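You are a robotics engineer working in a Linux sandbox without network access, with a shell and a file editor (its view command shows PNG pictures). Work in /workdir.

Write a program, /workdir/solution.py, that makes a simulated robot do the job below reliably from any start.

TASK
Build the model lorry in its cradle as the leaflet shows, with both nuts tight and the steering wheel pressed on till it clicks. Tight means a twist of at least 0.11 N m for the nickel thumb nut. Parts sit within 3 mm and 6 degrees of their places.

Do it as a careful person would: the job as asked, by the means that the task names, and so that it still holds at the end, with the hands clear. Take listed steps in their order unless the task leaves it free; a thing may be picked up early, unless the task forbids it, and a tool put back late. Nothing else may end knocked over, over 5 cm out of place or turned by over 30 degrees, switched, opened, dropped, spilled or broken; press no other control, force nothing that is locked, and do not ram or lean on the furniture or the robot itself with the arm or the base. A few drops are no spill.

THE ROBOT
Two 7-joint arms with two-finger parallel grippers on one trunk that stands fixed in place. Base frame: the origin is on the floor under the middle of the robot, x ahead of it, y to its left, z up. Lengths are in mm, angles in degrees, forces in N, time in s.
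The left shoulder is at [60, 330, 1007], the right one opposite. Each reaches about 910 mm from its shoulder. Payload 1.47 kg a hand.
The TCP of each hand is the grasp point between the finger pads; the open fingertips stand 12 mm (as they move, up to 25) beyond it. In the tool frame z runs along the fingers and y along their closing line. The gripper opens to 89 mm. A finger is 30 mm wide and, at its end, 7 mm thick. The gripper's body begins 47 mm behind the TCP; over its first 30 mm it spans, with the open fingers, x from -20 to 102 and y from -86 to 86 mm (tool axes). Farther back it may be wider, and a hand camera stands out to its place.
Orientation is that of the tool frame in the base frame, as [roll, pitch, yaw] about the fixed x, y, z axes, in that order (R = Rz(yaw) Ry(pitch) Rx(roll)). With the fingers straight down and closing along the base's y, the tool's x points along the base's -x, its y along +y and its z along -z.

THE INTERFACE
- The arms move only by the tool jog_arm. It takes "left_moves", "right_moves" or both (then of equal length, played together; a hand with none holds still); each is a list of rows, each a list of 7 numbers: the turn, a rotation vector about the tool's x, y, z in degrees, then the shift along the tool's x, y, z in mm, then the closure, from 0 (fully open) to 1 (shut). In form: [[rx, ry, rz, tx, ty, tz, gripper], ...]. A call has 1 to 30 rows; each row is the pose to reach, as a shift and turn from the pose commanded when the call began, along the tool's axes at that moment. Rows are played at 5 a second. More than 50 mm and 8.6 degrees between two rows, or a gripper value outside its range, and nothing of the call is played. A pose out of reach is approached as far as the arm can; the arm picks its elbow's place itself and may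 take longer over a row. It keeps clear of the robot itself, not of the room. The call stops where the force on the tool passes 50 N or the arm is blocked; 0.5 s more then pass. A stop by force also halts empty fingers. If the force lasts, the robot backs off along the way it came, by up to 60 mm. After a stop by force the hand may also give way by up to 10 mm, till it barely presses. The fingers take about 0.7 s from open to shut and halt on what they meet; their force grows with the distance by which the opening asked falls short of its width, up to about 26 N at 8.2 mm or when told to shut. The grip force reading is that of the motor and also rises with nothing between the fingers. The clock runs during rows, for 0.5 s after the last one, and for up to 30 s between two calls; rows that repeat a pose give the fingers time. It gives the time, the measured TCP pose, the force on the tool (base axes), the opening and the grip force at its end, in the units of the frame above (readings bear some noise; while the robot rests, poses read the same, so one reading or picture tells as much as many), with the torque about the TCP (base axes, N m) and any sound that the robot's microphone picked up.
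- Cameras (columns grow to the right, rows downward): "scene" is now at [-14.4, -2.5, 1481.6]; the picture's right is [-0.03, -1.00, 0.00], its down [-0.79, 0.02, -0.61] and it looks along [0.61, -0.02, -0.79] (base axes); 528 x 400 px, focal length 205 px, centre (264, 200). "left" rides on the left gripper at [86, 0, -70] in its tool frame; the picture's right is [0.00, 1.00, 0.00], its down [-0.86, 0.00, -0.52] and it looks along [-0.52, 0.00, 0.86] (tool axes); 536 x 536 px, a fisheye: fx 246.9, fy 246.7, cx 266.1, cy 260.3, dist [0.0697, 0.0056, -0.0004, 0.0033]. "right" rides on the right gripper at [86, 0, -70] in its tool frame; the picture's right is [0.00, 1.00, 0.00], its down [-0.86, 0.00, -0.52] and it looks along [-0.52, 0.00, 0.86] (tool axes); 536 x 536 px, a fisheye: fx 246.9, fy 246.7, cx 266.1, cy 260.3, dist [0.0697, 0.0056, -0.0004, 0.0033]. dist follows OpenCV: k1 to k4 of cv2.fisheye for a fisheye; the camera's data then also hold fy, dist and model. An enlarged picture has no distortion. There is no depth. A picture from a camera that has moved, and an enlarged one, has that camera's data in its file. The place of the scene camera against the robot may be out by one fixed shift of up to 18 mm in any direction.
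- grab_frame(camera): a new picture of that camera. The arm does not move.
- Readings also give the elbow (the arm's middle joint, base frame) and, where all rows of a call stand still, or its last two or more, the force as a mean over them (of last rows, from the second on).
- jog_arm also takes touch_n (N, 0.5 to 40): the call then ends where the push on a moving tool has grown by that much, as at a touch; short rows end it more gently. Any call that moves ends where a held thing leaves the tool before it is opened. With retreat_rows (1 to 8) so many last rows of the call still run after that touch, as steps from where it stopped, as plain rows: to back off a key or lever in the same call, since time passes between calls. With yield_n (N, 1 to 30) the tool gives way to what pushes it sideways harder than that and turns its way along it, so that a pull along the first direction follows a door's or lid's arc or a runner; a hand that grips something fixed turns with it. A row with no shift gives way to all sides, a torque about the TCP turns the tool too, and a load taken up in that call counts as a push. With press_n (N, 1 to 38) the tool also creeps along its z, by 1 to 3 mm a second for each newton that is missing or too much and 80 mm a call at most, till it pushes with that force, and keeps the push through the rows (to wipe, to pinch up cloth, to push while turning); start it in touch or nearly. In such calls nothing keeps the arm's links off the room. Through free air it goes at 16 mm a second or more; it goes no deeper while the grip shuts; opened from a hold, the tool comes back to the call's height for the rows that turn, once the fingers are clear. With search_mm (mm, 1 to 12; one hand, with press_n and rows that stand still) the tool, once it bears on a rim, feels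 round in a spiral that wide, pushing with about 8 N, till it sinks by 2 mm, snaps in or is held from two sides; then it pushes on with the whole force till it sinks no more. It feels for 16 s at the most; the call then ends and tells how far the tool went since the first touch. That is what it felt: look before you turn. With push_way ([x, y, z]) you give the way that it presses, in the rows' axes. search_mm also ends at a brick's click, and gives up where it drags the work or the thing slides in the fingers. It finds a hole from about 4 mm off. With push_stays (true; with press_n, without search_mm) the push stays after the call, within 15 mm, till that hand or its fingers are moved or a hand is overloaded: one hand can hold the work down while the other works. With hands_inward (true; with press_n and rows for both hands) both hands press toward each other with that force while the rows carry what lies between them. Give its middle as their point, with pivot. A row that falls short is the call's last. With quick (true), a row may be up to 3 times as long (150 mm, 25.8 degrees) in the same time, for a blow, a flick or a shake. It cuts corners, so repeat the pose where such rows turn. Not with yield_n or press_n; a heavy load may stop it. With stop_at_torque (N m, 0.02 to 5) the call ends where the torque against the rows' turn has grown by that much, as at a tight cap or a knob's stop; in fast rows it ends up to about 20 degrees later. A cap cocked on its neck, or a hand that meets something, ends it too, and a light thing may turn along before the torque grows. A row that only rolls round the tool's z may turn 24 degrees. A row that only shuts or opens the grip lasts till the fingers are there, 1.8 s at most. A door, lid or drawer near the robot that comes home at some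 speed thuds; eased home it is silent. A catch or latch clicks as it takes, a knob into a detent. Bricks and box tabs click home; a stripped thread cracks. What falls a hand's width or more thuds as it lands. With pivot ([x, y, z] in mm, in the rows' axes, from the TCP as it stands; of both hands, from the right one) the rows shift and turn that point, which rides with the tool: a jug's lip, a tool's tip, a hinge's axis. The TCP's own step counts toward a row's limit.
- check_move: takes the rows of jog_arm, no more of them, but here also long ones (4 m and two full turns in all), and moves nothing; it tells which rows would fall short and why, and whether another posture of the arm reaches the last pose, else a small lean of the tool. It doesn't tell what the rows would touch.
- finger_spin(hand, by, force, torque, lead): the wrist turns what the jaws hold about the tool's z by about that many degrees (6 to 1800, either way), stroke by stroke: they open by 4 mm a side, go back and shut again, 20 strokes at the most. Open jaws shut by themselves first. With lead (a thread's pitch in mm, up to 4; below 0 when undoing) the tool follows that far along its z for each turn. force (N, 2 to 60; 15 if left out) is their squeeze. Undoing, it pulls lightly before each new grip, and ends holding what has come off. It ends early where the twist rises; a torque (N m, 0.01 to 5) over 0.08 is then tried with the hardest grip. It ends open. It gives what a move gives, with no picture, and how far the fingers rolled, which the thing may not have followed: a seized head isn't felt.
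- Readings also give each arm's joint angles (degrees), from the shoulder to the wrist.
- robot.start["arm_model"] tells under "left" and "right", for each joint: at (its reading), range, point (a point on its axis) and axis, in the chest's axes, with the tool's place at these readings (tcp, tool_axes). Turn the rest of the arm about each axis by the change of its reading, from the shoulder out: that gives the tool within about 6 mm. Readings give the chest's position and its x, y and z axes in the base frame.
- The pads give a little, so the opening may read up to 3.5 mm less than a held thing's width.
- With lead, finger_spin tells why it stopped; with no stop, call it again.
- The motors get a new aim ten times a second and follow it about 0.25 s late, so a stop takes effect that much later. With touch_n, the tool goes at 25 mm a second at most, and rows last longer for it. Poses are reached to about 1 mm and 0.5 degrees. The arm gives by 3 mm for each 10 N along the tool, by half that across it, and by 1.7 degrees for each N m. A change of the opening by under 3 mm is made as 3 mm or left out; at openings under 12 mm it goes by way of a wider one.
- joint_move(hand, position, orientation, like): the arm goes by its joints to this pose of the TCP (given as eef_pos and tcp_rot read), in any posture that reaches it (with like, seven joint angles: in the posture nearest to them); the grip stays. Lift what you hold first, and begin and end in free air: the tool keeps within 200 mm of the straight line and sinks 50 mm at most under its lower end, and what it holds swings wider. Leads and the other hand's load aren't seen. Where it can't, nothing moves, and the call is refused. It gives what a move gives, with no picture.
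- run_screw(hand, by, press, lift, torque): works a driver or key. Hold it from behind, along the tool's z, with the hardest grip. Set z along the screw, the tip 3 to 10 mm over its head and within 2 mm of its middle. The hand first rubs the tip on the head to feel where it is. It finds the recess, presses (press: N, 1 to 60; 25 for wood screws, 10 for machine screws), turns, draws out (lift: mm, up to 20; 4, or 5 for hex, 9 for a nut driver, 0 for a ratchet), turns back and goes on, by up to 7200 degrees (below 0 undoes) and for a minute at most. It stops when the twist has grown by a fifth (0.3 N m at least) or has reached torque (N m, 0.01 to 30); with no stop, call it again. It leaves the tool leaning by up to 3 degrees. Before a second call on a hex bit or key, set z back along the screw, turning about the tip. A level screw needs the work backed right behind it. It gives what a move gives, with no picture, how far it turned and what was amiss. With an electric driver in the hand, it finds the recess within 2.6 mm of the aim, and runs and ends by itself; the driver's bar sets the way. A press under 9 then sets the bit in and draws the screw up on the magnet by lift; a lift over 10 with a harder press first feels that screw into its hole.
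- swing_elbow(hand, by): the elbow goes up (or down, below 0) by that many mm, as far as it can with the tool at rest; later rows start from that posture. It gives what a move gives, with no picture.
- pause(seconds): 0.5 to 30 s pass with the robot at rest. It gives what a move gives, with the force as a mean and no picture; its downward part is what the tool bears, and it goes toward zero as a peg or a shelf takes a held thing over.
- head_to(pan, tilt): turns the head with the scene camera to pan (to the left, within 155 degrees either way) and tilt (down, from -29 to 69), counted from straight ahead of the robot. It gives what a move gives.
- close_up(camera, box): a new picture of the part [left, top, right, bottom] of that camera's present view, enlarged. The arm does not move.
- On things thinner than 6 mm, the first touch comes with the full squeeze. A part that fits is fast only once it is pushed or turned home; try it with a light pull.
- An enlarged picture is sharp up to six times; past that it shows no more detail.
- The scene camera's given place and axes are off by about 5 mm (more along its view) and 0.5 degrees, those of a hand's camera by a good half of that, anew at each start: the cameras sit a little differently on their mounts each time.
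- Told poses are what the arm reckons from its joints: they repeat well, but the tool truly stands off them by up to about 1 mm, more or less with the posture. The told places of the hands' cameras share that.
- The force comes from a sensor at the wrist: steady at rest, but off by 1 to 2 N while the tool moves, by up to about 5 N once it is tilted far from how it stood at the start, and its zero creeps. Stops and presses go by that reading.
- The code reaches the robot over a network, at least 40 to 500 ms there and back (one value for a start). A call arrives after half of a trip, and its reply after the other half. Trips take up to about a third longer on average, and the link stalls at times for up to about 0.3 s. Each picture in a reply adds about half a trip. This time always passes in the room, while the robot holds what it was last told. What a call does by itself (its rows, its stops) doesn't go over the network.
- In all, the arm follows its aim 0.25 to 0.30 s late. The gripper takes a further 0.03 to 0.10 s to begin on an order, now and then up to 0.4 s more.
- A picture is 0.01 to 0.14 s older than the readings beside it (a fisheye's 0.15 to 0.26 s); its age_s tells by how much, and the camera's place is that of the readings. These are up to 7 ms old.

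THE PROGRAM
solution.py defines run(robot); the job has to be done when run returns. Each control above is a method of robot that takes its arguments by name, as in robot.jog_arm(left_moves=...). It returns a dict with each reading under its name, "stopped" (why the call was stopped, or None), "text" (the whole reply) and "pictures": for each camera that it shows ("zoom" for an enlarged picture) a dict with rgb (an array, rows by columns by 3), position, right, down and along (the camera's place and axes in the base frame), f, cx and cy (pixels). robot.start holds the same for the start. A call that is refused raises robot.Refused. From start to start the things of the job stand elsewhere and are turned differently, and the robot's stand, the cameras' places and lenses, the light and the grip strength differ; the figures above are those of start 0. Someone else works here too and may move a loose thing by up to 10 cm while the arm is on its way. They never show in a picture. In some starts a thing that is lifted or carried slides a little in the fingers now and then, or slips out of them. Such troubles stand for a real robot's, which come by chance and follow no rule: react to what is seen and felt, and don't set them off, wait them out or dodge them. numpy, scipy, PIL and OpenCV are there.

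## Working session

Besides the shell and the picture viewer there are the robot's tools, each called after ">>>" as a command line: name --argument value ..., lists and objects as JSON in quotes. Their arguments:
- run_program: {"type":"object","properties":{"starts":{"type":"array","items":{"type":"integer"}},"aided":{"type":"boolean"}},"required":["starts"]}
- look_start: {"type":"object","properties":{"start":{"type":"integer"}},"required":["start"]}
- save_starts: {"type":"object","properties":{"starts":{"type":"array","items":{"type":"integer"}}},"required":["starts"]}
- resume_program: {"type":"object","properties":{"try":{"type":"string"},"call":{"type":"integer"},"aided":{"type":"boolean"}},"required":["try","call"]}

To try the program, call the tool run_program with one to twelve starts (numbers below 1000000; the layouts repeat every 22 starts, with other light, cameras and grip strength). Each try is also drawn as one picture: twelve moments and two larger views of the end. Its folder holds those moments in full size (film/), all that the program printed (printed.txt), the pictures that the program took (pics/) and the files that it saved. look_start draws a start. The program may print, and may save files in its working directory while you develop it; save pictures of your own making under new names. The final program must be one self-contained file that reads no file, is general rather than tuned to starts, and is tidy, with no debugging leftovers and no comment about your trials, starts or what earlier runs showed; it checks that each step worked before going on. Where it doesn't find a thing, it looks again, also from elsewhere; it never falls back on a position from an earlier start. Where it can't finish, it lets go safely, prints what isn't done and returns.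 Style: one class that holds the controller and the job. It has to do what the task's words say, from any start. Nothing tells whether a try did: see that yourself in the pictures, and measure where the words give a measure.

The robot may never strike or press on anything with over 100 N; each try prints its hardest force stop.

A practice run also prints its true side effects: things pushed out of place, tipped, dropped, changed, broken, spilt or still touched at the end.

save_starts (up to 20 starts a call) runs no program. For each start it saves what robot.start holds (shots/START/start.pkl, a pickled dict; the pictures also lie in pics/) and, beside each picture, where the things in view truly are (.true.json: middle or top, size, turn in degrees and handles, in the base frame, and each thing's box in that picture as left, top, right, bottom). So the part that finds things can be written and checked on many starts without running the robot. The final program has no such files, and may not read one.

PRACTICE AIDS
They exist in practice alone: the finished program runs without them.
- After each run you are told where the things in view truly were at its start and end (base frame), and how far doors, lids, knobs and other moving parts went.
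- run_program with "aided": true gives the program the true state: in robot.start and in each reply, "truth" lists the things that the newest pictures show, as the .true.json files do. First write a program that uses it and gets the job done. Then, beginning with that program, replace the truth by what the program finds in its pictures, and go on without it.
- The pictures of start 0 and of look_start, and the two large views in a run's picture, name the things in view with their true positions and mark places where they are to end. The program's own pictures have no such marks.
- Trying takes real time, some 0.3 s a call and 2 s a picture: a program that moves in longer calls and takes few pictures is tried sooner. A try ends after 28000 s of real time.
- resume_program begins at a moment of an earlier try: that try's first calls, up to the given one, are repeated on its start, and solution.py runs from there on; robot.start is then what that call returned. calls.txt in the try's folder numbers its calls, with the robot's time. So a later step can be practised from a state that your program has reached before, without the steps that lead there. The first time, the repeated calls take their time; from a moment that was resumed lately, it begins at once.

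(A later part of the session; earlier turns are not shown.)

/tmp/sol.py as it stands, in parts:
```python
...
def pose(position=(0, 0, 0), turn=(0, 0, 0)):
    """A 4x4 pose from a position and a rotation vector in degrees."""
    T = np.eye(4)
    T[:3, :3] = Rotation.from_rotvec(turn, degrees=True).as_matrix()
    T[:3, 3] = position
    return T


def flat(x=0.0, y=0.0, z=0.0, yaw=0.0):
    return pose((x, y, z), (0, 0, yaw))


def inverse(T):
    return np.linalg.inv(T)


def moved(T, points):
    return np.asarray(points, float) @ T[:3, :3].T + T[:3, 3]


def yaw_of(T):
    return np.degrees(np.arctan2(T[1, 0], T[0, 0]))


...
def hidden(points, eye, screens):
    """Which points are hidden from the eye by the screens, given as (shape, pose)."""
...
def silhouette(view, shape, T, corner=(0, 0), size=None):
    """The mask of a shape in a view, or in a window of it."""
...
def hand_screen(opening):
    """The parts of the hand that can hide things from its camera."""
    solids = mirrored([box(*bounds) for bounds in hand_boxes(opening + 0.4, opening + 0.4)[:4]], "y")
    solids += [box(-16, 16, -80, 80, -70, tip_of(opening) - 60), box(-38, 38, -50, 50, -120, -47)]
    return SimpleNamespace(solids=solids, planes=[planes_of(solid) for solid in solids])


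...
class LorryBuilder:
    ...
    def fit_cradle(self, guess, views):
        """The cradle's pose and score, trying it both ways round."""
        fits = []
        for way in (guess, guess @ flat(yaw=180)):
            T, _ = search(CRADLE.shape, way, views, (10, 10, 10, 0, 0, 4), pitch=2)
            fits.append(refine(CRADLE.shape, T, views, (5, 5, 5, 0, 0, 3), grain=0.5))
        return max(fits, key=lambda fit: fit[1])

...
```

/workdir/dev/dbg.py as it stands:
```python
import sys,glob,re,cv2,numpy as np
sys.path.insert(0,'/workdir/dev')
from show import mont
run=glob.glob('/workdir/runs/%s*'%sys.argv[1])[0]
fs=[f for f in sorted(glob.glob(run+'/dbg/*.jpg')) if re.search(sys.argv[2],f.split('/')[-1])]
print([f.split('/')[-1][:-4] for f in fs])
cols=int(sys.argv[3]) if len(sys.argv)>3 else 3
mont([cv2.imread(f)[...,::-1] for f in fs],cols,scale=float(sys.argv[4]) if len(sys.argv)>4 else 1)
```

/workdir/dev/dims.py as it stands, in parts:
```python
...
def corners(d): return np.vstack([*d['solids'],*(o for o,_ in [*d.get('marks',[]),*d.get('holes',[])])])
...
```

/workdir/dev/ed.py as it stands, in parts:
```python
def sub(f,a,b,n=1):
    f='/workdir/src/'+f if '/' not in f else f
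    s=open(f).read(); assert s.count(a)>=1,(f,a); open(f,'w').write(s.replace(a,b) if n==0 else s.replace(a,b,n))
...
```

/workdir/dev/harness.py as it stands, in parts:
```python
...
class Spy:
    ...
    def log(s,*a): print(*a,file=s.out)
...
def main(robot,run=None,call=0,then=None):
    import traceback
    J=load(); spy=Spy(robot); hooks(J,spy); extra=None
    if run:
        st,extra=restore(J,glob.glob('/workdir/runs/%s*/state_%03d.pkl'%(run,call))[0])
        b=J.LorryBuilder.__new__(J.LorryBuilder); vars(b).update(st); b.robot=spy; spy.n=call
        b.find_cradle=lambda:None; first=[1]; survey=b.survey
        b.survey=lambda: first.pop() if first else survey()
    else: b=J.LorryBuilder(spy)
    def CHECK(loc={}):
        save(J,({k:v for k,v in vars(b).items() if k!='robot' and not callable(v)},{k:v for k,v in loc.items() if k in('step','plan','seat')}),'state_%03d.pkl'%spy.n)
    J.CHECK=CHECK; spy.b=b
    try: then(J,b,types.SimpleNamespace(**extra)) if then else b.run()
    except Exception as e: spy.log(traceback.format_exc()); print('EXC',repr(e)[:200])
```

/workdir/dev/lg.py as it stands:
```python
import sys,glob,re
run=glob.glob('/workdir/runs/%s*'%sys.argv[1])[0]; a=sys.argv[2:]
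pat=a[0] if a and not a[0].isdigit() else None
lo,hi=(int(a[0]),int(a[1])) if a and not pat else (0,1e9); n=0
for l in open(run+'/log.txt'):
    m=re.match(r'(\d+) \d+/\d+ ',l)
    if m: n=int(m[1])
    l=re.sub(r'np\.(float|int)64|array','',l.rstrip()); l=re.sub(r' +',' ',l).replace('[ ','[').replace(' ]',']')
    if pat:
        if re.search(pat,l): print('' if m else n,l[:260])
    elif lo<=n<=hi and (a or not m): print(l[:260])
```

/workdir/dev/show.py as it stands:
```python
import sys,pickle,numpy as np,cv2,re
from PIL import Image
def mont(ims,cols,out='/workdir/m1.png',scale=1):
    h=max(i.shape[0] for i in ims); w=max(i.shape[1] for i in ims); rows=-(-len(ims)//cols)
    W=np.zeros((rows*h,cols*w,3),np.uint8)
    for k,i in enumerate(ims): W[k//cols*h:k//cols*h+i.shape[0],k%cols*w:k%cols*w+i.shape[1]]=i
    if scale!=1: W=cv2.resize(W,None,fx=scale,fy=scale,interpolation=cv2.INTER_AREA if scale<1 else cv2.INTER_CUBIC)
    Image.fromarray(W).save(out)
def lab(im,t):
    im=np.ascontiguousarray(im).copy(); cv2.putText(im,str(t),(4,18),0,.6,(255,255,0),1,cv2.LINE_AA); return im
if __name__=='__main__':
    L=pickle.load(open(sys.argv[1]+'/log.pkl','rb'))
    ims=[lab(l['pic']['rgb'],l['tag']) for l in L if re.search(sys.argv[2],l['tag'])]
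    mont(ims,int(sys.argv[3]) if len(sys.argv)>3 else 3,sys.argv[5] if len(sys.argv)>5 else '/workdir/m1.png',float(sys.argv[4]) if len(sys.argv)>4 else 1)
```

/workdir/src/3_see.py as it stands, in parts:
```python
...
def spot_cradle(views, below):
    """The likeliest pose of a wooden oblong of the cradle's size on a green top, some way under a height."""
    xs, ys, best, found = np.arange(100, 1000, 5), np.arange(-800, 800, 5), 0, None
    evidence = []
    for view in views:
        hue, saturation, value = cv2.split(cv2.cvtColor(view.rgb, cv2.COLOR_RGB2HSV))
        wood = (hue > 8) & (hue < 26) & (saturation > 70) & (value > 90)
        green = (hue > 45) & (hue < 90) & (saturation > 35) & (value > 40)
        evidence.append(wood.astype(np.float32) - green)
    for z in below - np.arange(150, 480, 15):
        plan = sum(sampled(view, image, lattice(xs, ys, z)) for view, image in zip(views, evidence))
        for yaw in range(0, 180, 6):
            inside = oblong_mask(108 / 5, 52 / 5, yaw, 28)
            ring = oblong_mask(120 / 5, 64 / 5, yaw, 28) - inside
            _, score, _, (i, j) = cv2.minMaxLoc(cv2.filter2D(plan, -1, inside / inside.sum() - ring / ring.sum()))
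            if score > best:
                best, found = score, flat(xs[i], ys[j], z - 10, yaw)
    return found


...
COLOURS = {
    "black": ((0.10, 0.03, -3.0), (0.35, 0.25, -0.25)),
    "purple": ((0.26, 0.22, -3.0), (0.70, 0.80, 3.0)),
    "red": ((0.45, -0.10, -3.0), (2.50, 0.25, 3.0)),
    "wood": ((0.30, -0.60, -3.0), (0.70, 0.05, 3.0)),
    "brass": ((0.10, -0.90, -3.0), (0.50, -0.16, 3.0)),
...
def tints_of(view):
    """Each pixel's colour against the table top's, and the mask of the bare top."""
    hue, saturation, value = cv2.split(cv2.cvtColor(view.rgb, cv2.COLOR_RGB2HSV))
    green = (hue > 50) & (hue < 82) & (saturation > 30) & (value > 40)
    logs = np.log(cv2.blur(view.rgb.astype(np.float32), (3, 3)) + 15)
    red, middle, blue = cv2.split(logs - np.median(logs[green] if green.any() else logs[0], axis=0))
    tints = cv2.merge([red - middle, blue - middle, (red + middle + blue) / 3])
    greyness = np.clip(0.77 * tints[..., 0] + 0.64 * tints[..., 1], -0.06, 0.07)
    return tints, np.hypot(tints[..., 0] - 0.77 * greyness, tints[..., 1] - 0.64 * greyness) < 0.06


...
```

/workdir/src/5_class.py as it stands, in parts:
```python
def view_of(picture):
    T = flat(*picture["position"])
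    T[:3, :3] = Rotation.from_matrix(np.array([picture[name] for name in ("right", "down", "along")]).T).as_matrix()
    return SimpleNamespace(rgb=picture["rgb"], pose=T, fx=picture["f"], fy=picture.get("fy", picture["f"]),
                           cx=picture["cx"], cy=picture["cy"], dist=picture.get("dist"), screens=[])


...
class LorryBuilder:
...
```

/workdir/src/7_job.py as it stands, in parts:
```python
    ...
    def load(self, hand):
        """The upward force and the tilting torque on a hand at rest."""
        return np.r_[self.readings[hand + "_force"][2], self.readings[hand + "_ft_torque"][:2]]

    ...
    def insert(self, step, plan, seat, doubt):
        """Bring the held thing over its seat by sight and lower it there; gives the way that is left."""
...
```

>>> save_starts --starts '[1020,1021,1022,1023,1024,1025,1026,1027,1028,1029,1030,1031,1032,1033,1034,1035,1036,1037,1038,1039]'

```text
shots/1020: start.pkl, pics/000_scene.true.json, pics/000_right.true.json, pics/000_left.true.json
shots/1021: start.pkl, pics/000_scene.true.json, pics/000_right.true.json, pics/000_left.true.json
shots/1022: start.pkl, pics/000_scene.true.json, pics/000_right.true.json, pics/000_left.true.json
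shots/1023: start.pkl, pics/000_scene.true.json, pics/000_right.true.json, pics/000_left.true.json
shots/1024: start.pkl, pics/000_scene.true.json, pics/000_right.true.json, pics/000_left.true.json
shots/1025: start.pkl, pics/000_scene.true.json, pics/000_right.true.json, pics/000_left.true.json
shots/1026: start.pkl, pics/000_scene.true.json, pics/000_right.true.json, pics/000_left.true.json
shots/1027: start.pkl, pics/000_scene.true.json, pics/000_right.true.json, pics/000_left.true.json
shots/1028: start.pkl, pics/000_scene.true.json, pics/000_right.true.json, pics/000_left.true.json
shots/1029: start.pkl, pics/000_scene.true.json, pics/000_right.true.json, pics/000_left.true.json
shots/1030: start.pkl, pics/000_scene.true.json, pics/000_right.true.json, pics/000_left.true.json
shots/1031: start.pkl, pics/000_scene.true.json, pics/000_right.true.json, pics/000_left.true.json
shots/1032: start.pkl, pics/000_scene.true.json, pics/000_right.true.json, pics/000_left.true.json
shots/1033: start.pkl, pics/000_scene.true.json, pics/000_right.true.json, pics/000_left.true.json
shots/1034: start.pkl, pics/000_scene.true.json, pics/000_right.true.json, pics/000_left.true.json
shots/1035: start.pkl, pics/000_scene.true.json, pics/000_right.true.json, pics/000_left.true.json
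shots/1036: start.pkl, pics/000_scene.true.json, pics/000_right.true.json, pics/000_left.true.json
shots/1037: start.pkl, pics/000_scene.true.json, pics/000_right.true.json, pics/000_left.true.json
shots/1038: start.pkl, pics/000_scene.true.json, pics/000_right.true.json, pics/000_left.true.json
shots/1039: start.pkl, pics/000_scene.true.json, pics/000_right.true.json, pics/000_left.true.json
```

>>> save_starts --starts '[1040,1041,1042,1043,1044,1045,1046,1047,1048,1049,1050,1051,1052,1053,1054,1055,1056,1057,1058,1059]'

```text
shots/1040: start.pkl, pics/000_scene.true.json, pics/000_right.true.json, pics/000_left.true.json
shots/1041: start.pkl, pics/000_scene.true.json, pics/000_right.true.json, pics/000_left.true.json
shots/1042: start.pkl, pics/000_scene.true.json, pics/000_right.true.json, pics/000_left.true.json
shots/1043: start.pkl, pics/000_scene.true.json, pics/000_right.true.json, pics/000_left.true.json
shots/1044: start.pkl, pics/000_scene.true.json, pics/000_right.true.json, pics/000_left.true.json
shots/1045: start.pkl, pics/000_scene.true.json, pics/000_right.true.json, pics/000_left.true.json
shots/1046: start.pkl, pics/000_scene.true.json, pics/000_right.true.json, pics/000_left.true.json
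shots/1047: start.pkl, pics/000_scene.true.json, pics/000_right.true.json, pics/000_left.true.json
shots/1048: start.pkl, pics/000_scene.true.json, pics/000_right.true.json, pics/000_left.true.json
shots/1049: start.pkl, pics/000_scene.true.json, pics/000_right.true.json, pics/000_left.true.json
shots/1050: start.pkl, pics/000_scene.true.json, pics/000_right.true.json, pics/000_left.true.json
shots/1051: start.pkl, pics/000_scene.true.json, pics/000_right.true.json, pics/000_left.true.json
shots/1052: start.pkl, pics/000_scene.true.json, pics/000_right.true.json, pics/000_left.true.json
shots/1053: start.pkl, pics/000_scene.true.json, pics/000_right.true.json, pics/000_left.true.json
shots/1054: start.pkl, pics/000_scene.true.json, pics/000_right.true.json, pics/000_left.true.json
shots/1055: start.pkl, pics/000_scene.true.json, pics/000_right.true.json, pics/000_left.true.json
shots/1056: start.pkl, pics/000_scene.true.json, pics/000_right.true.json, pics/000_left.true.json
shots/1057: start.pkl, pics/000_scene.true.json, pics/000_right.true.json, pics/000_left.true.json
shots/1058: start.pkl, pics/000_scene.true.json, pics/000_right.true.json, pics/000_left.true.json
shots/1059: start.pkl, pics/000_scene.true.json, pics/000_right.true.json, pics/000_left.true.json
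```

```bash
cd /workdir; cat dev/col0.py | head -40; python3 - <<'E'
import sys,pickle,json,glob,cv2,numpy as np
sys.path.insert(0,'dev')
from show import mont,lab
ims=[]
for s in range(1000,1060):
    st=pickle.load(open(f'shots/{s}/start.pkl','rb'))
    h=['left','right'][s%2]
    ims.append(lab(cv2.resize(st['pictures'][h]['rgb'],(200,200),interpolation=cv2.INTER_AREA),f'{s}{h[0]}'))
mont(ims,10)
print(json.load(open('shots/1000/pics/000_left.true.json')) if 0 else open('shots/1000/pics/000_left.true.json').read()[:700])
E
```

```text
import sys; sys.path.insert(0,'/workdir/dev')
import harness,pickle,numpy as np,cv2
from ortho0 import truth
from show import mont,lab
J=harness.load()
K={'wheel set':J.WHEEL_SET,'lorry chassis':J.CHASSIS,'brass radiator':J.RADIATOR,'teal bonnet':J.BONNET,'red seat':J.SEAT,'cream cab':J.CAB,'teal cab roof':J.ROOF,'load bed':J.BED,'side board':J.SIDE_BOARD,'end board':J.END_BOARD,'steering wheel':J.STEERING_WHEEL,'nickel thumb nut':J.NUT}
def things(s): return [(K[t['name']],J.flat(*t['centre'][:2],744 if 'board' in t['name'] else 740,t['yaw']+180)) for t in truth(s) if t['name'] in K]
def sil(sh,T,v):
    m=np.zeros(v.rgb.shape[:2],np.uint8)
    for so in sh.solids: cv2.fillConvexPoly(m,cv2.convexHull(np.round(J.project(v,J.moved(T,so))).astype(np.int32)),1)
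    return m
if __name__=='__main__':
  import collections; D=collections.defaultdict(list)
  for s in (5,6,7,12,20,2,15,17):
    views,C=pickle.load(open(f'dev/survey{s}.pkl','rb'))
    for h,f,v in views:
        hsv=cv2.cvtColor(v.rgb,cv2.COLOR_RGB2HSV); g=(hsv[...,0]>50)&(hsv[...,0]<82)&(hsv[...,1]>35)&(hsv[...,2]>40)
        L=np.log(cv2.blur(v.rgb,(3,3)).astype(np.float32)+15); ref=np.median(L[g],0); L-=ref; F=np.stack([L[...,0]-L[...,1],L[...,2]-L[...,1],L.mean(2)],-1)
        D['ref'].append(np.array([[ref[0]-ref[1],ref[2]-ref[1],ref.mean()]])); D['table'].append(F[cv2.erode(g.astype(np.uint8),np.ones((9,9)))>0][::200])
        for k,T in things(s)+[(J.CRADLE,C)]:
            m=cv2.erode(sil(k.shape,T,v),np.ones((3,3)))>0
            if m.sum()>100: x=F[m]; D[k.name].append(x[np.random.choice(len(x),300)])
  ims=[]
  for k,v in D.items():
    x=np.vstack(v); H=np.histogram2d(x[:,1],x[:,0],bins=(200,260),range=((-1,1),(-1,1.6)))[0]; H=np.log1p(H); H=(H/H.max()*255).astype(np.uint8)
    im=cv2.applyColorMap(H,cv2.COLORMAP_TURBO)[...,::-1].copy(); im[H==0]=0
    for a in range(0,260,20): im[::2,a]=90 if a!=100 else 255
    for a in range(0,200,20): im[a,::2]=90 if a!=100 else 255
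    ims.append(lab(im,k)); print(k,np.percentile(x,(10,50,90),axis=0).T.round(2).tolist())
  mont(ims,5,scale=1.2)
{"time_s": 0.0, "things": [{"name": "wheel set", "centre": [310.0, -19.0, 759.0], "size": [38.0, 74.0, 38.0], "yaw": -130.0, "tilt": 0, "foot_top_z": [740.0, 778.0], "box": [251, 103, 301, 155]}, {"name": "wheel set", "centre": [322.0, -94.0, 759.0], "size": [38.0, 74.0, 38.0], "yaw": -85.0, "tilt": 0, "foot_top_z": [740.0, 778.0], "box": [208, 111, 242, 163]}, {"name": "wheel set", "centre": [302.0, -236.0, 759.0], "size": [38.0, 74.0, 38.0], "yaw": -90.0, "tilt": 0, "foot_top_z": [740.0, 778.0], "box": [119, 105, 160, 158]}, {"name": "lorry chassis", "centre": [287.0, -381.0, 767.0], "size": [202.0, 44.0, 54.0], "yaw": -109.0, "tilt": 0, "foot_top_z": [740.0, 794.0], "box": [18, 90, 129, 1
```

View /workdir/m1.png

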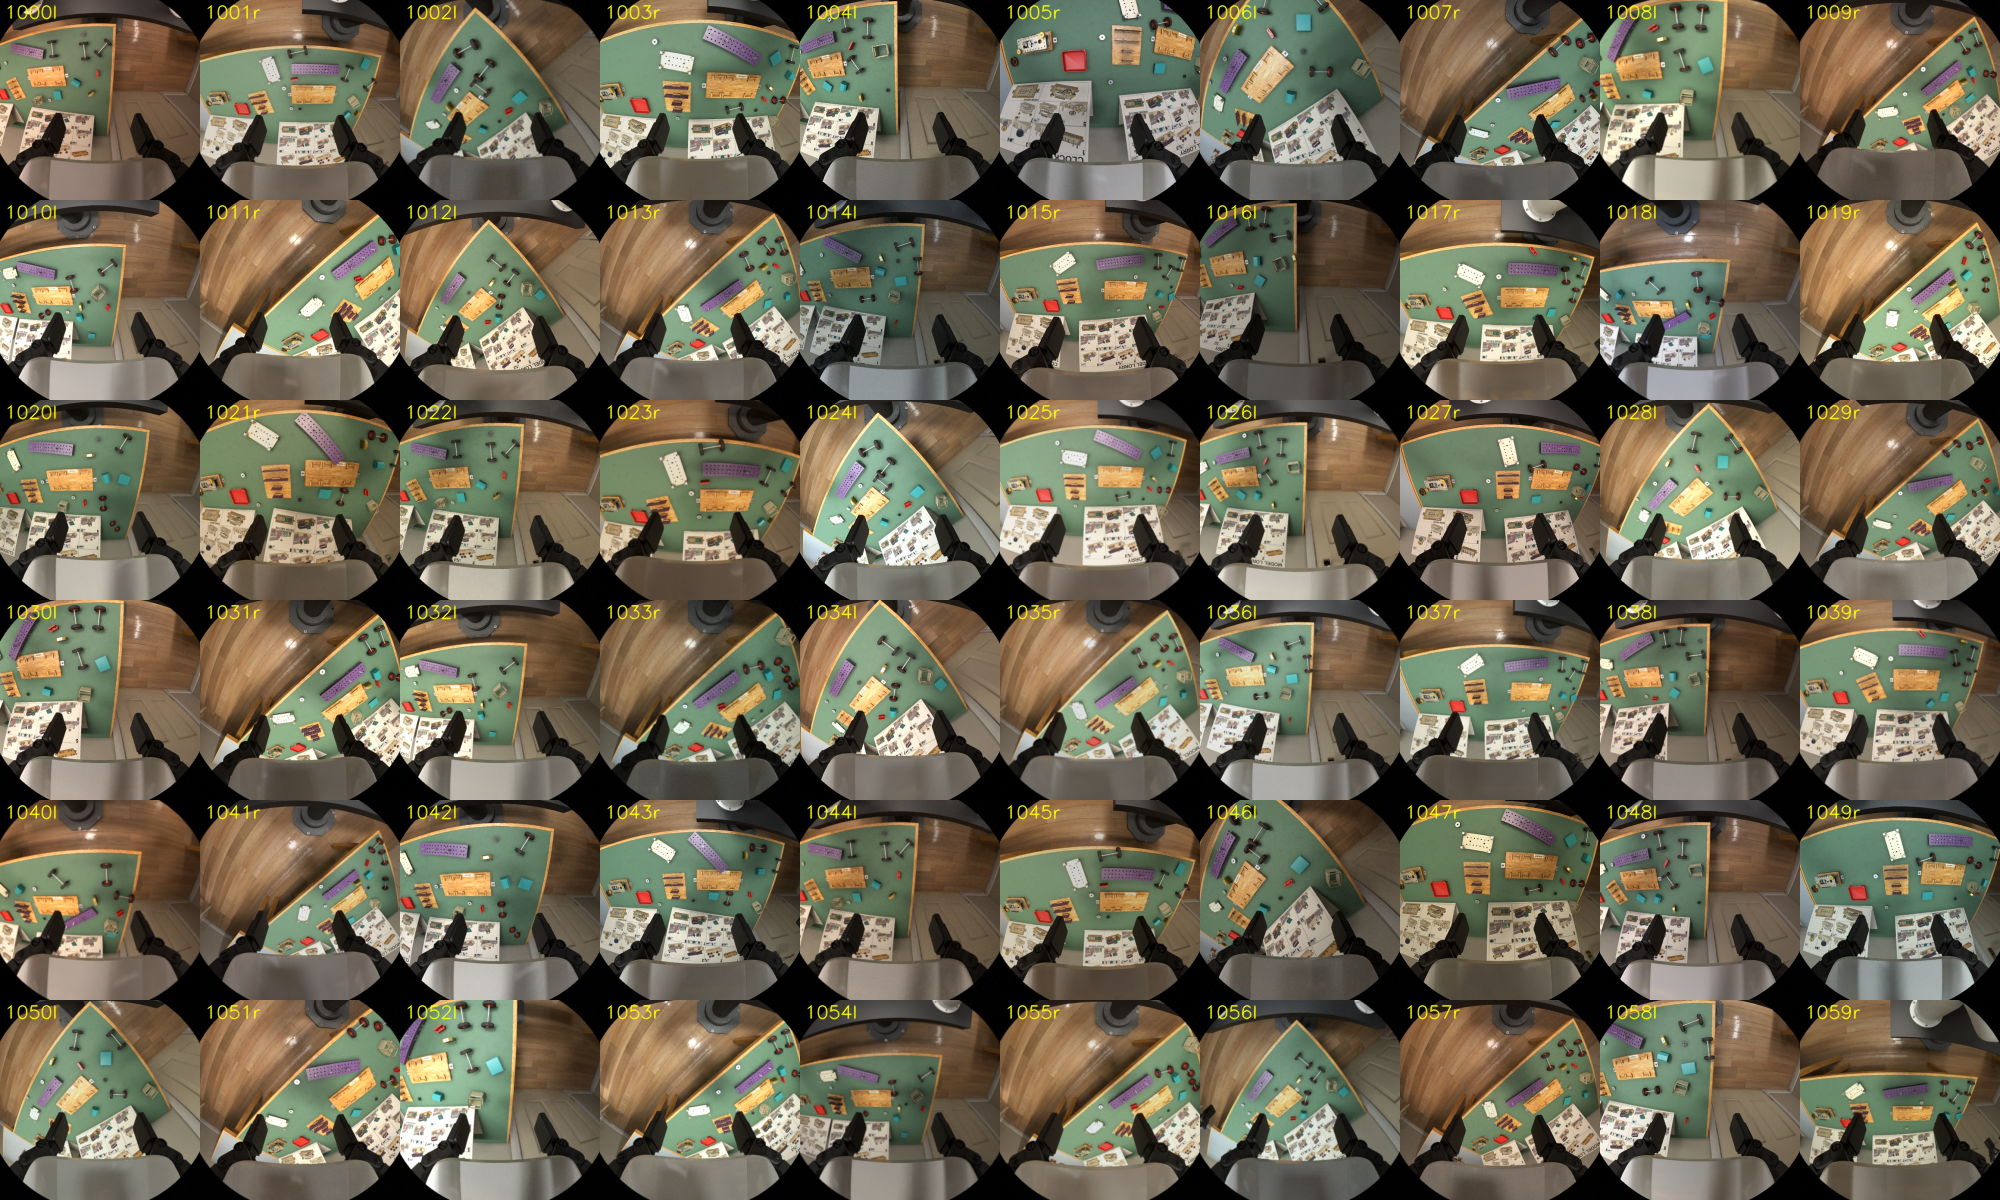

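```bash
cd /workdir && cat > dev/col1.py <<'E'
import sys; sys.path.insert(0,'/workdir/dev')
import harness,pickle,numpy as np,cv2,json,collections
from show import mont,lab
J=harness.load()
K={'wheel set':J.WHEEL_SET,'lorry chassis':J.CHASSIS,'brass radiator':J.RADIATOR,'teal bonnet':J.BONNET,'red seat':J.SEAT,'cream cab':J.CAB,'teal cab roof':J.ROOF,'load bed':J.BED,'steering wheel':J.STEERING_WHEEL,'nickel thumb nut':J.NUT}
STARTS=list(range(22))+list(range(1000,1060))
def things(s,h): return [(K[t['name']],J.flat(*t['centre'][:2],740,t['yaw']+180)) for t in json.load(open(f'/workdir/shots/{s}/pics/000_{h}.true.json'))['things'] if t['name'] in K]
if __name__=='__main__':
  R=[];D=collections.defaultdict(list)
  for s in STARTS:
    st=pickle.load(open(f'/workdir/shots/{s}/start.pkl','rb'))
    for h in ('left','right'):
        v=J.view_of(st['pictures'][h]); L=np.log(cv2.blur(v.rgb.astype(np.float32),(3,3))+15)
        g=(L[...,1]-L[...,0]>0.03)&(L[...,1]-L[...,2]>-0.05)&(v.rgb[...,1]>35)
        ref=np.median(L[g],0); rgb=np.median(v.rgb[g],0); hsv=cv2.cvtColor(rgb.astype(np.uint8)[None,None],cv2.COLOR_RGB2HSV)[0,0]
        R.append([ref[0]-ref[1],ref[2]-ref[1],rgb[1],g.mean(),*hsv[:2]])
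        L-=ref; F=np.stack([L[...,0]-L[...,1],L[...,2]-L[...,1],L.mean(2)],-1)
        hs=J.hand_screen(89); tool=v.pose@J.inverse(J.CAMERA_MOUNT)
        for k,T in things(s,h):
            if J.hidden(J.moved(T,k.shape.corners[::5]),v.pose[:3,3],[(hs,tool)]).any(): continue
            m=cv2.erode(J.silhouette(v,k.shape,T),np.ones((3,3)))>0
            if m.sum()>60:
                c=cv2.inRange(F,*J.COLOURS[k.colour])>0
                D[k.name].append([*np.median(F[m],0),c[m].mean(),s])
  R=np.array(R); print(np.percentile(R,(0,2,10,50,90,98,100),axis=0).T.round(2))
  for k,x in D.items():
    x=np.array(x); print(k,len(x),np.percentile(x[:,:4],(0,5,50,95,100),axis=0).T.round(2).tolist())
E
python3 dev/col1.py
```

```text
[[ -0.29  -0.26  -0.24  -0.21  -0.16  -0.13  -0.06]
 [ -0.33  -0.28  -0.25  -0.21  -0.16  -0.13  -0.08]
 [ 87.   100.78 114.   133.5  158.7  171.48 188.  ]
 [  0.12   0.14   0.16   0.22   0.32   0.38   0.74]
 [ 36.    45.    50.3   59.    69.7   74.    80.  ]
 [ 48.    49.    52.    58.    64.7   71.    79.  ]]
wheel set 483 [[0.02, 0.17, 0.25, 0.62, 0.79], [-0.04, 0.01, 0.07, 0.12, 0.16], [-1.98, -0.92, -0.65, -0.46, -0.1], [0.02, 0.13, 0.43, 0.67, 1.0]]
chassis 159 [[0.2, 0.32, 0.4, 0.47, 0.5], [0.14, 0.33, 0.44, 0.53, 0.56], [-1.97, -0.16, 0.0, 0.25, 0.41], [0.08, 0.79, 0.93, 0.98, 1.0]]
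radiator 160 [[0.05, 0.18, 0.26, 0.34, 0.39], [-0.51, -0.46, -0.36, -0.07, 0.01], [-1.03, -0.62, -0.3, 0.2, 0.44], [0.02, 0.39, 0.83, 0.97, 1.0]]
bonnet 155 [[-0.68, -0.6, -0.53, -0.21, -0.04], [0.09, 0.13, 0.15, 0.17, 0.19], [-0.61, -0.43, -0.1, 0.13, 0.35], [0.65, 0.75, 0.91, 1.0, 1.0]]
seat 155 [[0.13, 0.56, 1.16, 1.39, 1.43], [-0.06, -0.03, 0.0, 0.12, 0.15], [-0.89, -0.79, -0.49, -0.01, 0.22], [0.25, 0.63, 0.92, 1.0, 1.0]]
cab 156 [[0.08, 0.21, 0.25, 0.27, 0.28], [-0.09, -0.07, -0.04, -0.02, -0.01], [-0.29, -0.23, 0.01, 0.16, 0.24], [0.13, 0.82, 0.96, 1.0, 1.0]]
roof 150 [[-0.73, -0.64, -0.55, -0.1, 0.04], [0.05, 0.14, 0.17, 0.19, 0.2], [-0.28, -0.2, 0.04, 0.21, 0.42], [0.44, 0.78, 0.98, 1.0, 1.0]]
load bed 131 [[0.12, 0.16, 0.21, 0.25, 0.27], [0.02, 0.04, 0.13, 0.2, 0.25], [0.04, 0.44, 0.64, 0.76, 0.78], [0.0, 0.52, 0.94, 0.99, 1.0]]
steering wheel 44 [[0.06, 0.1, 0.15, 0.2, 0.24], [0.01, 0.03, 0.09, 0.14, 0.15], [-2.02, -0.68, -0.37, -0.04, 0.04], [0.01, 0.03, 0.51, 0.82, 0.98]]
nut 88 [[0.02, 0.11, 0.19, 0.22, 0.23], [0.0, 0.08, 0.15, 0.2, 0.24], [-0.18, -0.05, 0.33, 0.64, 0.79], [0.0, 0.46, 0.8, 0.95, 1.0]]
```

```bash
cd /workdir && cat dev/ed.py && python3 - <<'E'
import sys; sys.path.insert(0,'dev')
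from ed import sub,cut
f='src/3_see.py'
sub(f,'''    evidence = []
    for view in views:
        hue, saturation, value = cv2.split(cv2.cvtColor(view.rgb, cv2.COLOR_RGB2HSV))
        wood = (hue > 8) & (hue < 26) & (saturation > 70) & (value > 90)
        green = (hue > 45) & (hue < 90) & (saturation > 35) & (value > 40)
        evidence.append(wood.astype(np.float32) - green)
''','''    evidence = [np.float32(cv2.inRange(tints, *COLOURS["wood"]) / 255 - bare) for tints, bare in map(tints_of, views)]
''')
sub(f,'''    hue, saturation, value = cv2.split(cv2.cvtColor(view.rgb, cv2.COLOR_RGB2HSV))
    green = (hue > 50) & (hue < 82) & (saturation > 30) & (value > 40)
    logs = np.log(cv2.blur(view.rgb.astype(np.float32), (3, 3)) + 15)
''','''    logs = np.log(cv2.blur(view.rgb.astype(np.float32), (3, 3)) + 15)
    green = (abs(logs @ (-0.5, 1, -0.5) - 0.21) < 0.09) & (abs(logs @ (1, 0, -1)) < 0.4)
''')
E
cat > /tmp/a.py <<'E'
import sys,pickle,cv2,time; sys.path.insert(0,'/workdir/dev')
import harness,numpy as np
from multiprocessing import Pool
J=harness.load(); cv2.setNumThreads(1)
C=pickle.load(open('/workdir/dev/cradles.pkl','rb'))
def one(s):
    st=pickle.load(open(f'/workdir/shots/{s}/start.pkl','rb'))
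    views=[J.view_of(st['pictures'][h]) for h in J.HANDS]
    T,sc=J.LorryBuilder.fit_cradle(None,J.spot_cradle(views,min(st[h+'_eef_pos'][2] for h in J.HANDS)),views)
    return s,T,sc
R=Pool(2).map(one,list(range(22))+list(range(1000,1060)))
pickle.dump({s:T for s,T,_ in R},open('/workdir/dev/cradles2.pkl','wb'))
print(type(C),C[0])
for l in range(22):
    print(l,' | '.join('%d: %d %d %d y%d %.2f'%(s,*T[:3,3],J.yaw_of(T),sc) for s,T,sc in R if s%22==l))
E
time python3 /tmp/a.py
```

```text
def sub(f,a,b,n=1):
    f='/workdir/src/'+f if '/' not in f else f
    s=open(f).read(); assert s.count(a)>=1,(f,a); open(f,'w').write(s.replace(a,b) if n==0 else s.replace(a,b,n))
def cut(f,start,end,new):
    f='/workdir/src/'+f if '/' not in f else f
    s=open(f).read(); i=s.index(start); j=s.index(end,i) if end else len(s); open(f,'w').write(s[:i]+new+s[j:])
<class 'dict'> [[ -0.71  -0.71   0.   586.96]
 [  0.71  -0.71  -0.   -46.79]
 [  0.    -0.     1.   743.85]
 [  0.     0.     0.     1.  ]]
0 0: 586 -46 743 y135 0.36 | 1012: 585 -52 751 y134 0.46 | 1034: 589 -51 743 y135 0.40 | 1056: 589 -49 743 y134 0.33
1 1: 592 84 746 y134 0.36 | 1013: 594 91 734 y134 0.38 | 1035: 592 88 736 y134 0.39 | 1057: 587 87 749 y134 0.41
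2 2: 427 -303 744 y89 0.52 | 1014: 427 -307 745 y89 0.42 | 1036: 430 -308 740 y90 0.47 | 1058: 435 -307 738 y90 0.42
3 3: 529 -354 740 y91 0.31 | 1015: 528 -360 756 y90 0.30 | 1037: 534 -351 740 y89 0.34 | 1059: 529 -357 743 y89 0.37
4 4: 432 -356 743 y90 0.37 | 1016: 427 -356 742 y89 0.47 | 1038: 430 -355 744 y89 0.44
5 5: 431 -355 742 y90 0.45 | 1017: 430 -355 749 y-89 0.37 | 1039: 430 -356 744 y90 0.44
6 6: 624 -7 745 y89 0.33 | 1018: 625 -6 750 y89 0.34 | 1040: 628 -8 739 y90 0.35
7 7: 631 125 733 y135 0.31 | 1019: 629 123 740 y134 0.37 | 1041: 625 123 738 y134 0.35
8 8: 481 45 740 y90 0.44 | 1020: 481 47 742 y90 0.43 | 1042: 479 45 744 y90 0.52
9 9: 431 -361 736 y90 0.39 | 1021: 431 -358 742 y90 0.45 | 1043: 429 -357 743 y90 0.40
10 10: 434 -302 738 y89 0.40 | 1000: 432 -307 741 y90 0.42 | 1022: 425 -310 743 y90 0.43 | 1044: 429 -307 746 y88 0.34
11 11: 531 -407 744 y-89 0.39 | 1001: 533 -404 741 y90 0.31 | 1023: 530 -408 740 y89 0.43 | 1045: 531 -406 749 y-90 0.38
12 12: 626 -20 737 y134 0.36 | 1002: 625 -20 741 y134 0.38 | 1024: 622 -13 748 y135 0.37 | 1046: 625 -15 737 y134 0.43
13 13: 434 -350 738 y90 0.32 | 1003: 430 -354 745 y90 0.36 | 1025: 427 -355 749 y90 0.48 | 1047: 431 -352 741 y89 0.57
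14 14: 433 -353 742 y90 0.47 | 1004: 429 -355 740 y89 0.48 | 1026: 434 -353 743 y89 0.44 | 1048: 432 -356 745 y89 0.46
15 15: 427 -10 746 y89 0.56 | 1005: 429 -4 740 y90 0.45 | 1027: 432 -4 740 y89 0.46 | 1049: 436 -7 741 y-89 0.37
16 16: 589 90 738 y134 0.45 | 1006: 592 86 745 y134 0.46 | 1028: 590 88 738 y134 0.38 | 1050: 592 88 738 y134 0.39
17 17: 589 -51 738 y134 0.43 | 1007: 585 -53 748 y134 0.42 | 1029: 589 -53 745 y134 0.41 | 1051: 589 -53 745 y134 0.39
18 18: 432 -307 745 y90 0.43 | 1008: 431 -301 740 y89 0.42 | 1030: 431 -304 743 y89 0.51 | 1052: 437 -307 736 y90 0.39
19 19: 591 89 734 y134 0.37 | 1009: 592 92 748 y-44 0.33 | 1031: 590 88 742 y134 0.43 | 1053: 591 90 736 y134 0.34
20 20: 529 -5 745 y89 0.43 | 1010: 531 -7 743 y90 0.50 | 1032: 528 -3 744 y90 0.43 | 1054: 529 -5 743 y89 0.48
21 21: 592 91 737 y135 0.32 | 1011: 594 89 738 y135 0.43 | 1033: 592 89 743 y134 0.46 | 1055: 592 91 740 y135 0.31
real	2m47.102s
user	5m6.410s
sys	0m5.820s
```

```bash
cd /workdir && python3 dev/lg.py 036_start1/ 'plan|placed|down|hover|floor|SETBACK|lorry|step|side' | head -90
```

```text
Traceback (most recent call last):
  File "/workdir/dev/lg.py", line 5, in <module>
    for l in open(run+'/log.txt'):
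             ~~~~^^^^^^^^^^^^^^^^
NotADirectoryError: [Errno 20] Not a directory: '/workdir/runs/036_start1/state_366.pkl/log.txt'
```

```bash
cd /workdir && sed -i "s#glob.glob('/workdir/runs/%s\*'%sys.argv\[1\])\[0\]#min(glob.glob('/workdir/runs/%s*'%sys.argv[1]),key=len)#" dev/lg.py dev/dbg.py && sed -i "s#glob.glob('/workdir/runs/%s\*/state_%03d.pkl'%(run,call))\[0\]#min(glob.glob('/workdir/runs/%s*/state_%03d.pkl'%(run,call)),key=len)#" dev/harness.py && python3 dev/lg.py 036_start1 'plan|placed|down|hover|floor|SETBACK|lorry|^step|^side' | cut -c1-170 | sed -n 20,90p
```

```text
107 plan wheel set ('left', 'c2.5 w4', 'tip', ([0. , 0. , 12.22]), ([-90., -0., 0.]), 'goal 0 room 20.0')
112 plan wheel set ('left', 'c1.9 w4', 'tip', ([0. , 0. , 12.22]), ([-90., -0., 0.]), 'goal 0 room 20.0')
120  lorry 0.74 [0.99 0.11 1.9] [-0.01 -0.01 -0.29]
123  lorry 0.69 [-0. -0.05 0.] [-0. -0.06 -0.02]
125 hover [-0.14 0.08] [0.01 -0.15 -0.09]
127 step -0.6 0.2 [0.02 0.]
127 down -0.6 [0.04 -0.48 -0.35]
129  lorry 0.72 [0.16 -0.08 -0.15] [-0. -0.04 0.02]
129  placed wheel set [0.67 0.67 0.53 0.36] [0.3 -0.17 0.21] [-0.38 0.07 0.12] 0.32 0.47
129 plan chassis ('left', 'c3.6 w44', 'tip', ([16., -0., 15.]), ([180., -0., 0.]), 'goal 0 room 15.9')
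132 plan chassis ('left', 'c3.3 w44', 'tip', ([16., -0., 15.]), ([180., -0., 0.]), 'goal 0 room 15.7')
140  lorry 0.62 [-0.49 -0.37 0.15] [0.04 -0.03 0.]
143  lorry 0.62 [-0.08 0.03 -0.07] [0.05 -0.07 -0.03]
145 hover [-0.32 -0.26] [-0.03 -0.17 -0.19]
146 down -0.9 [0.32 0.56 -0.57]
148  lorry 0.62 [0.26 0.28 -0.36] [0.01 -0.05 -0.04]
148  placed chassis [0.83 0.83 0.83 0.83] [-0.01 -0.64 -0.37] [0.03 0.12 0.16] 0.57 -0.14
148 plan load bed ('right', 'c6.0 w58', 'tip', ([0., 0., 5.]), ([0., -0., 0.]), 'goal 0 room 20.0')
153 plan load bed ('right', 'c5.3 w58', 'tip', ([0., 0., 5.]), ([0., -0., 0.]), 'goal 0 room 20.0')
161  lorry 0.81 [-1.36 0.43 -0.67] [0. 0. 0.26]
164  lorry 0.68 [-0.13 -0.12 -0.4] [-0.05 -0.05 0.1]
166 hover [0.41 -0.39] [-0.15 -0.16 0.32]
167 down 0.2 [-0.41 0.49 0.53]
169  lorry 0.63 [0.08 -0.21 -0.2] [-0.01 -0.01 -0.07]
169  placed load bed [0.7 0.7 0.7 0.49] [0.39 -0.4 0.26] [-0.03 0.05 0.05] 0.56 0.31
169 plan nut ('left', 'c7.2 w19', 'tip', ([6. , -0. , 2.75]), ([180., -0., 0.]), 'goal 0 room 8.9')
169 plan nut ('left', 'c5.2 w19', 'tip', ([-0. , -0. , 2.75]), ([180., -0., 0.]), 'goal 0 room 10.5')
174 plan nut ('left', 'c4.7 w19', 'tip', ([0. , 0. , 3.75]), ([0., -0., 0.]), 'goal 0 room 10.8')
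182  lorry 0.65 [1.29 -0.33 1.02] [0. -0. -0.29]
186  lorry 0.58 [-0.11 0. 0.17] [0.03 -0.04 -0.04]
190 hover [0. -0.05] [-0.18 -0.01 -0.06]
191 down 0.1 [-0.1 -0.25 5.67]
193  lorry 0.62 [0.11 0.45 -0.71] [-0. -0. 0.32]
193  placed nut [0.31 0.59 0.59 0.59] [-0.8 0.01 5.39] [-0.22 -0.14 0.05] 0.81 5.43
197  lorry 0.69 [0.24 -0.32 0.65] [0.01 0.01 -0.18]
201 floor 0.1890274507909453
240  lorry 0.75 [0.12 -0.51 -0.01] [0. 0.02 0.95]
240  placed nut [0.72 0.71 0.57 0.34] [0.13 0.88 -0.36] [0.03 -0.27 -0.03] 0.88 -0.31
240 plan nut ('left', 'c7.1 w19', 'tip', ([6. , -0. , 2.75]), ([180., -0., 0.]), 'goal 0 room 8.9')
244 plan nut ('left', 'c6.6 w19', 'tip', ([6. , -0. , 2.75]), ([180., -0., 0.]), 'goal 0 room 8.5')
252  lorry 0.72 [-0.09 0.14 -0.17] [0.01 0. 0.08]
256  lorry 0.68 [0.01 -0.04 -0.26] [0.01 0.01 -0.09]
260 hover [-0.05 -0.21] [0.06 0.12 0.02]
261 down -0.1 [-0.05 0.41 5.5]
263  lorry 0.67 [-0.32 0.48 0.47] [-0. 0.01 0.]
263  placed nut [0.46 0.48 0.47 0.47] [1.81 -1.52 2.28] [-0.27 -0.2 0.07] 2.33 2.34
263 SETBACK the nut does not sit right
266 plan nut ('left', 'c5.1 w19', 'tip', ([-0. , -0. , 3.75]), ([180., -0., 0.]), 'goal 0 room 5.8')
268 plan nut ('left', 'c5.0 w19', 'tip', ([-0. , -0. , 2.75]), ([180., -0., 0.]), 'goal 0 room 5.8')
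273 SETBACK the fingers met something beside the nut
274 plan nut ('left', 'c4.9 w19', 'tip', ([-0. , -0. , 2.75]), ([180., -0., 0.]), 'goal 0 room 5.8')
276 plan nut ('left', 'c4.9 w19', 'tip', ([-0. , -0. , 2.75]), ([180., -0., 0.]), 'goal 0 room 6.1')
284  lorry 0.39 [-3.09 -0.7 1.28] [-0.01 0. 0.45]
288  lorry 0.4 [-0.98 1.01 0.51] [0. -0.01 0.06]
291 hover [-0.34 0.5] [0.17 0.03 0.04]
293 step 4.1 2.1 [-0.01 -0.01]
294 step 4.0 3.8 [-0.01 0.03]
295 side (0, 1) 4.0
297 step 4.1 1.6 [0.04 -0.01]
298 step 4.0 3.5 [0.03 0.]
299 side (-1, 1) 4.0
301 step 4.3 2.7 [0.01 -0.02]
302 step 4.2 3.8 [0.01 -0.02]
303 side (-1, 0) 4.2
305 step 4.2 2.2 [-0.03 -0.04]
306 step 3.9 3.4 [-0.04 -0.03]
307 side (1, 1) 3.9
309 step 4.1 0.7 [-0.07 0.]
310 step 2.0 1.0 [0.01 -0.05]
311 step 2.0 2.0 [0.03 -0.04]
313 step 2.0 2.3 [-0.02 0.01]
```

```bash
cd /workdir && python3 dev/lg.py 036_start1 256 290 | cut -c1-200; python3 dev/dbg.py 036_start1 '^(193|240|263|266|268|276|284)_(placed|refit|lorry)' 4 0.75
```

```text
256 444/549 jog_a l 6 [606.7, 79.8, 838.3] [-179.4, -0.2, -74.0] w 19.7 F [0.2, -0.2, -0.4] [39, 34, -18, 94, 12, 54, -57]
 apparent 0.41
 hand nut [0.53 0.61] [-0.12 0. 0.09] [-0. -0.01 0.]
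 lorry 0.68 [0.01 -0.04 -0.26] [0.01 0.01 -0.09]
error [-0.33 -0.13] [0.04 0.62 0.07]
259 447/551 jog_a l 2 [607.1, 80.1, 836.3] [-179.9, -0.1, -74.0] w 19.7 F [0.1, -0.3, -0.6] [39, 34, -18, 93, 12, 54, -57]
260 447/552 jog_a l 2 [606.3, 79.9, 836.4] [-179.9, -0.1, -74.0] w 19.7 F [0.2, 0.0, -0.7] [39, 34, -18, 94, 12, 54, -57]
hover [-0.05 -0.21] [0.06 0.12 0.02]
261 448/555 jog_a l 9 {'touch_n': 2} [606.2, 80.1, 828.7] [-179.9, -0.1, -74.0] w 19.7 F [0.2, 0.1, 0.0] [39, 35, -17, 94, 12, 53, -57] stopped in row 9 (left hand): the force on the tool changed by a
down -0.1 [-0.05 0.41 5.5]
262 449/557 jog_a l 2 [606.2, 80.1, 828.7] [-179.9, -0.1, -74.0] w 27.5 F [0.1, 0.0, -0.2] [39, 35, -17, 94, 12, 53, -57]
263 449/558 jog_a l 2 [606.4, 80.5, 853.6] [-179.9, -0.1, -74.0] w 27.5 F [0.0, 0.1, -0.2] [39, 33, -18, 93, 11, 56, -56]
 lorry 0.67 [-0.32 0.48 0.47] [-0. 0.01 0.]
 placed nut [0.46 0.48 0.47 0.47] [1.81 -1.52 2.28] [-0.27 -0.2 0.07] 2.33 2.34
SETBACK the nut does not sit right
266 451/560 jog_a l 2 [606.1, 80.0, 894.2] [-179.9, -0.2, -74.0] w 27.5 F [0.0, 0.0, -0.4] [39, 30, -18, 90, 10, 61, -56]
plan nut ('left', 'c5.1 w19', 'tip', ([-0. , -0. , 3.75]), ([180., -0., 0.]), 'goal 0 room 5.8')
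267 452/562 jog_a l 2 [606.1, 79.9, 894.0] [-179.9, -0.1, -74.0] w 27.5 F [0.1, -0.3, -0.4] [39, 30, -18, 90, 10, 62, -56]
268 453/564 jog_a l 5 [606.9, 76.5, 851.5] [-179.9, 0.5, -74.0] w 49.7 F [0.0, -0.3, -0.3] [38, 33, -17, 92, 10, 57, -55]
 refit nut [0.46] [-0.45 -0.68 0.91] 0.0
plan nut ('left', 'c5.0 w19', 'tip', ([-0. , -0. , 2.75]), ([180., -0., 0.]), 'goal 0 room 5.8')
270 455/566 jog_a l 2 [607.1, 76.6, 852.9] [-179.9, 0.5, -74.0] w 49.7 F [-0.1, -0.2, -0.5] [38, 33, -17, 92, 10, 57, -55]
271 455/568 jog_a l 6 [606.8, 77.0, 839.6] [-179.8, 0.5, -88.8] w 29.7 F [0.0, 0.1, -0.2] [36, 34, -13, 93, 8, 55, -69]
272 455/569 jog_a l 2 {'touch_n': 3} [607.3, 75.7, 832.3] [-179.8, 0.5, -88.8] w 29.7 F [0.1, -0.2, -0.3] [36, 34, -13, 93, 8, 54, -69]
273 456/571 jog_a l 4 {'touch_n': 3} [607.5, 75.5, 827.9] [-179.9, 0.5, -88.8] w 29.7 F [0.1, -0.5, 0.2] [36, 35, -13, 93, 9, 53, -69] stopped in row 4 (left hand): the force on the tool changed by as
SETBACK the fingers met something beside the nut
274 456/572 jog_a l 2 [607.9, 75.7, 868.5] [-179.8, 0.5, -88.7] w 29.7 F [0.0, -0.1, -0.5] [36, 32, -13, 91, 7, 58, -68]
plan nut ('left', 'c4.9 w19', 'tip', ([-0. , -0. , 2.75]), ([180., -0., 0.]), 'goal 0 room 5.8')
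275 457/574 jog_a l 2 [607.7, 75.6, 868.1] [-179.8, 0.5, -88.8] w 29.7 F [0.0, -0.1, -0.4] [36, 32, -13, 91, 8, 58, -68]
276 458/576 jog_a l 4 [606.3, 76.5, 853.0] [-179.8, 0.5, -88.8] w 49.7 F [0.0, 0.0, -0.9] [35, 33, -13, 92, 8, 56, -68]
 refit nut [0.48] [0.9 -0.68 0.9] 0.0
plan nut ('left', 'c4.9 w19', 'tip', ([-0. , -0. , 2.75]), ([180., -0., 0.]), 'goal 0 room 6.1')
278 459/578 jog_a l 2 [606.2, 76.6, 853.1] [-179.8, 0.5, -88.8] w 49.7 F [0.0, 0.0, -1.0] [35, 33, -13, 92, 8, 56, -68]
279 460/580 jog_a l 5 [607.1, 75.3, 841.7] [-179.8, 0.5, -88.8] w 30.8 F [0.1, -0.5, -0.2] [35, 34, -12, 92, 8, 55, -68]
280 460/581 jog_a l 2 {'touch_n': 3} [608.3, 75.3, 832.6] [-179.8, 0.5, -88.8] w 30.8 F [0.0, -0.3, -0.3] [35, 35, -12, 92, 8, 54, -69]
281 461/583 jog_a l 3 {'touch_n': 3} [607.2, 75.3, 828.2] [-179.8, 0.5, -88.8] w 30.8 F [-0.4, -0.4, -0.4] [35, 35, -12, 93, 8, 53, -69]
282 461/584 jog_a l 2 [607.4, 75.3, 828.2] [-179.8, 0.5, -88.8] w 20.0 F [0.6, -0.3, -0.2] [35, 35, -12, 93, 8, 53, -69]
grasp [-0.08 -0.16 1.05] [-0.15 0.17 0.1] 20.0
283 462/585 jog_a l 2 [607.6, 75.9, 853.7] [-179.8, 0.5, -88.8] w 20.0 F [0.3, -0.3, -0.5] [35, 33, -12, 92, 7, 56, -68]
284 463/588 jog_a l 10 [575.8, 105.3, 856.6] [179.9, 0.0, -44.0] w 20.0 F [0.1, -0.4, -0.6] [43, 26, -22, 103, 12, 53, -28]
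 apparent 0.4
 hand nut [0.6 0.67] [-0.42 0.06 0.03] [0. 0.02 0.]
 lorry 0.39 [-3.09 -0.7 1.28] [-0.01 0. 0.45]
error [28.98 -31.77] [0.1 -0.03 0.51]
287 465/590 jog_a l 2 [575.8, 105.3, 856.5] [179.9, 0.0, -44.0] w 20.0 F [0.0, -0.4, -0.6] [43, 26, -22, 103, 12, 53, -28]
288 466/592 jog_a l 6 [604.3, 74.2, 840.2] [179.9, -0.1, -43.5] w 20.0 F [0.2, 0.0, -0.5] [41, 34, -20, 93, 14, 55, -27]
 apparent 0.27
 hand nut [0.56 0.62] [-0.21 0.15 0.05] [-0. 0.01 -0.]
 lorry 0.4 [-0.98 1.01 0.51] [0. -0.01 0.06]
error [-0.32 0.3] [0.13 -0. 0.03]
[]Traceback (most recent call last):
  File "/workdir/dev/dbg.py", line 8, in <module>
    mont([cv2.imread(f)[...,::-1] for f in fs],cols,scale=float(sys.argv[4]) if len(sys.argv)>4 else 1)
    ~~~~^^^^^^^^^^^^^^^^^^^^^^^^^^^^^^^^^^^^^^^^^^^^^^^^^^^^^^^^^^^^^^^^^^^^^^^^^^^^^^^^^^^^^^^^^^^^^^^
  File "/workdir/dev/show.py", line 4, in mont
    h=max(i.shape[0] for i in ims); w=max(i.shape[1] for i in ims); rows=-(-len(ims)//cols)
ValueError: max() iterable argument is empty
```

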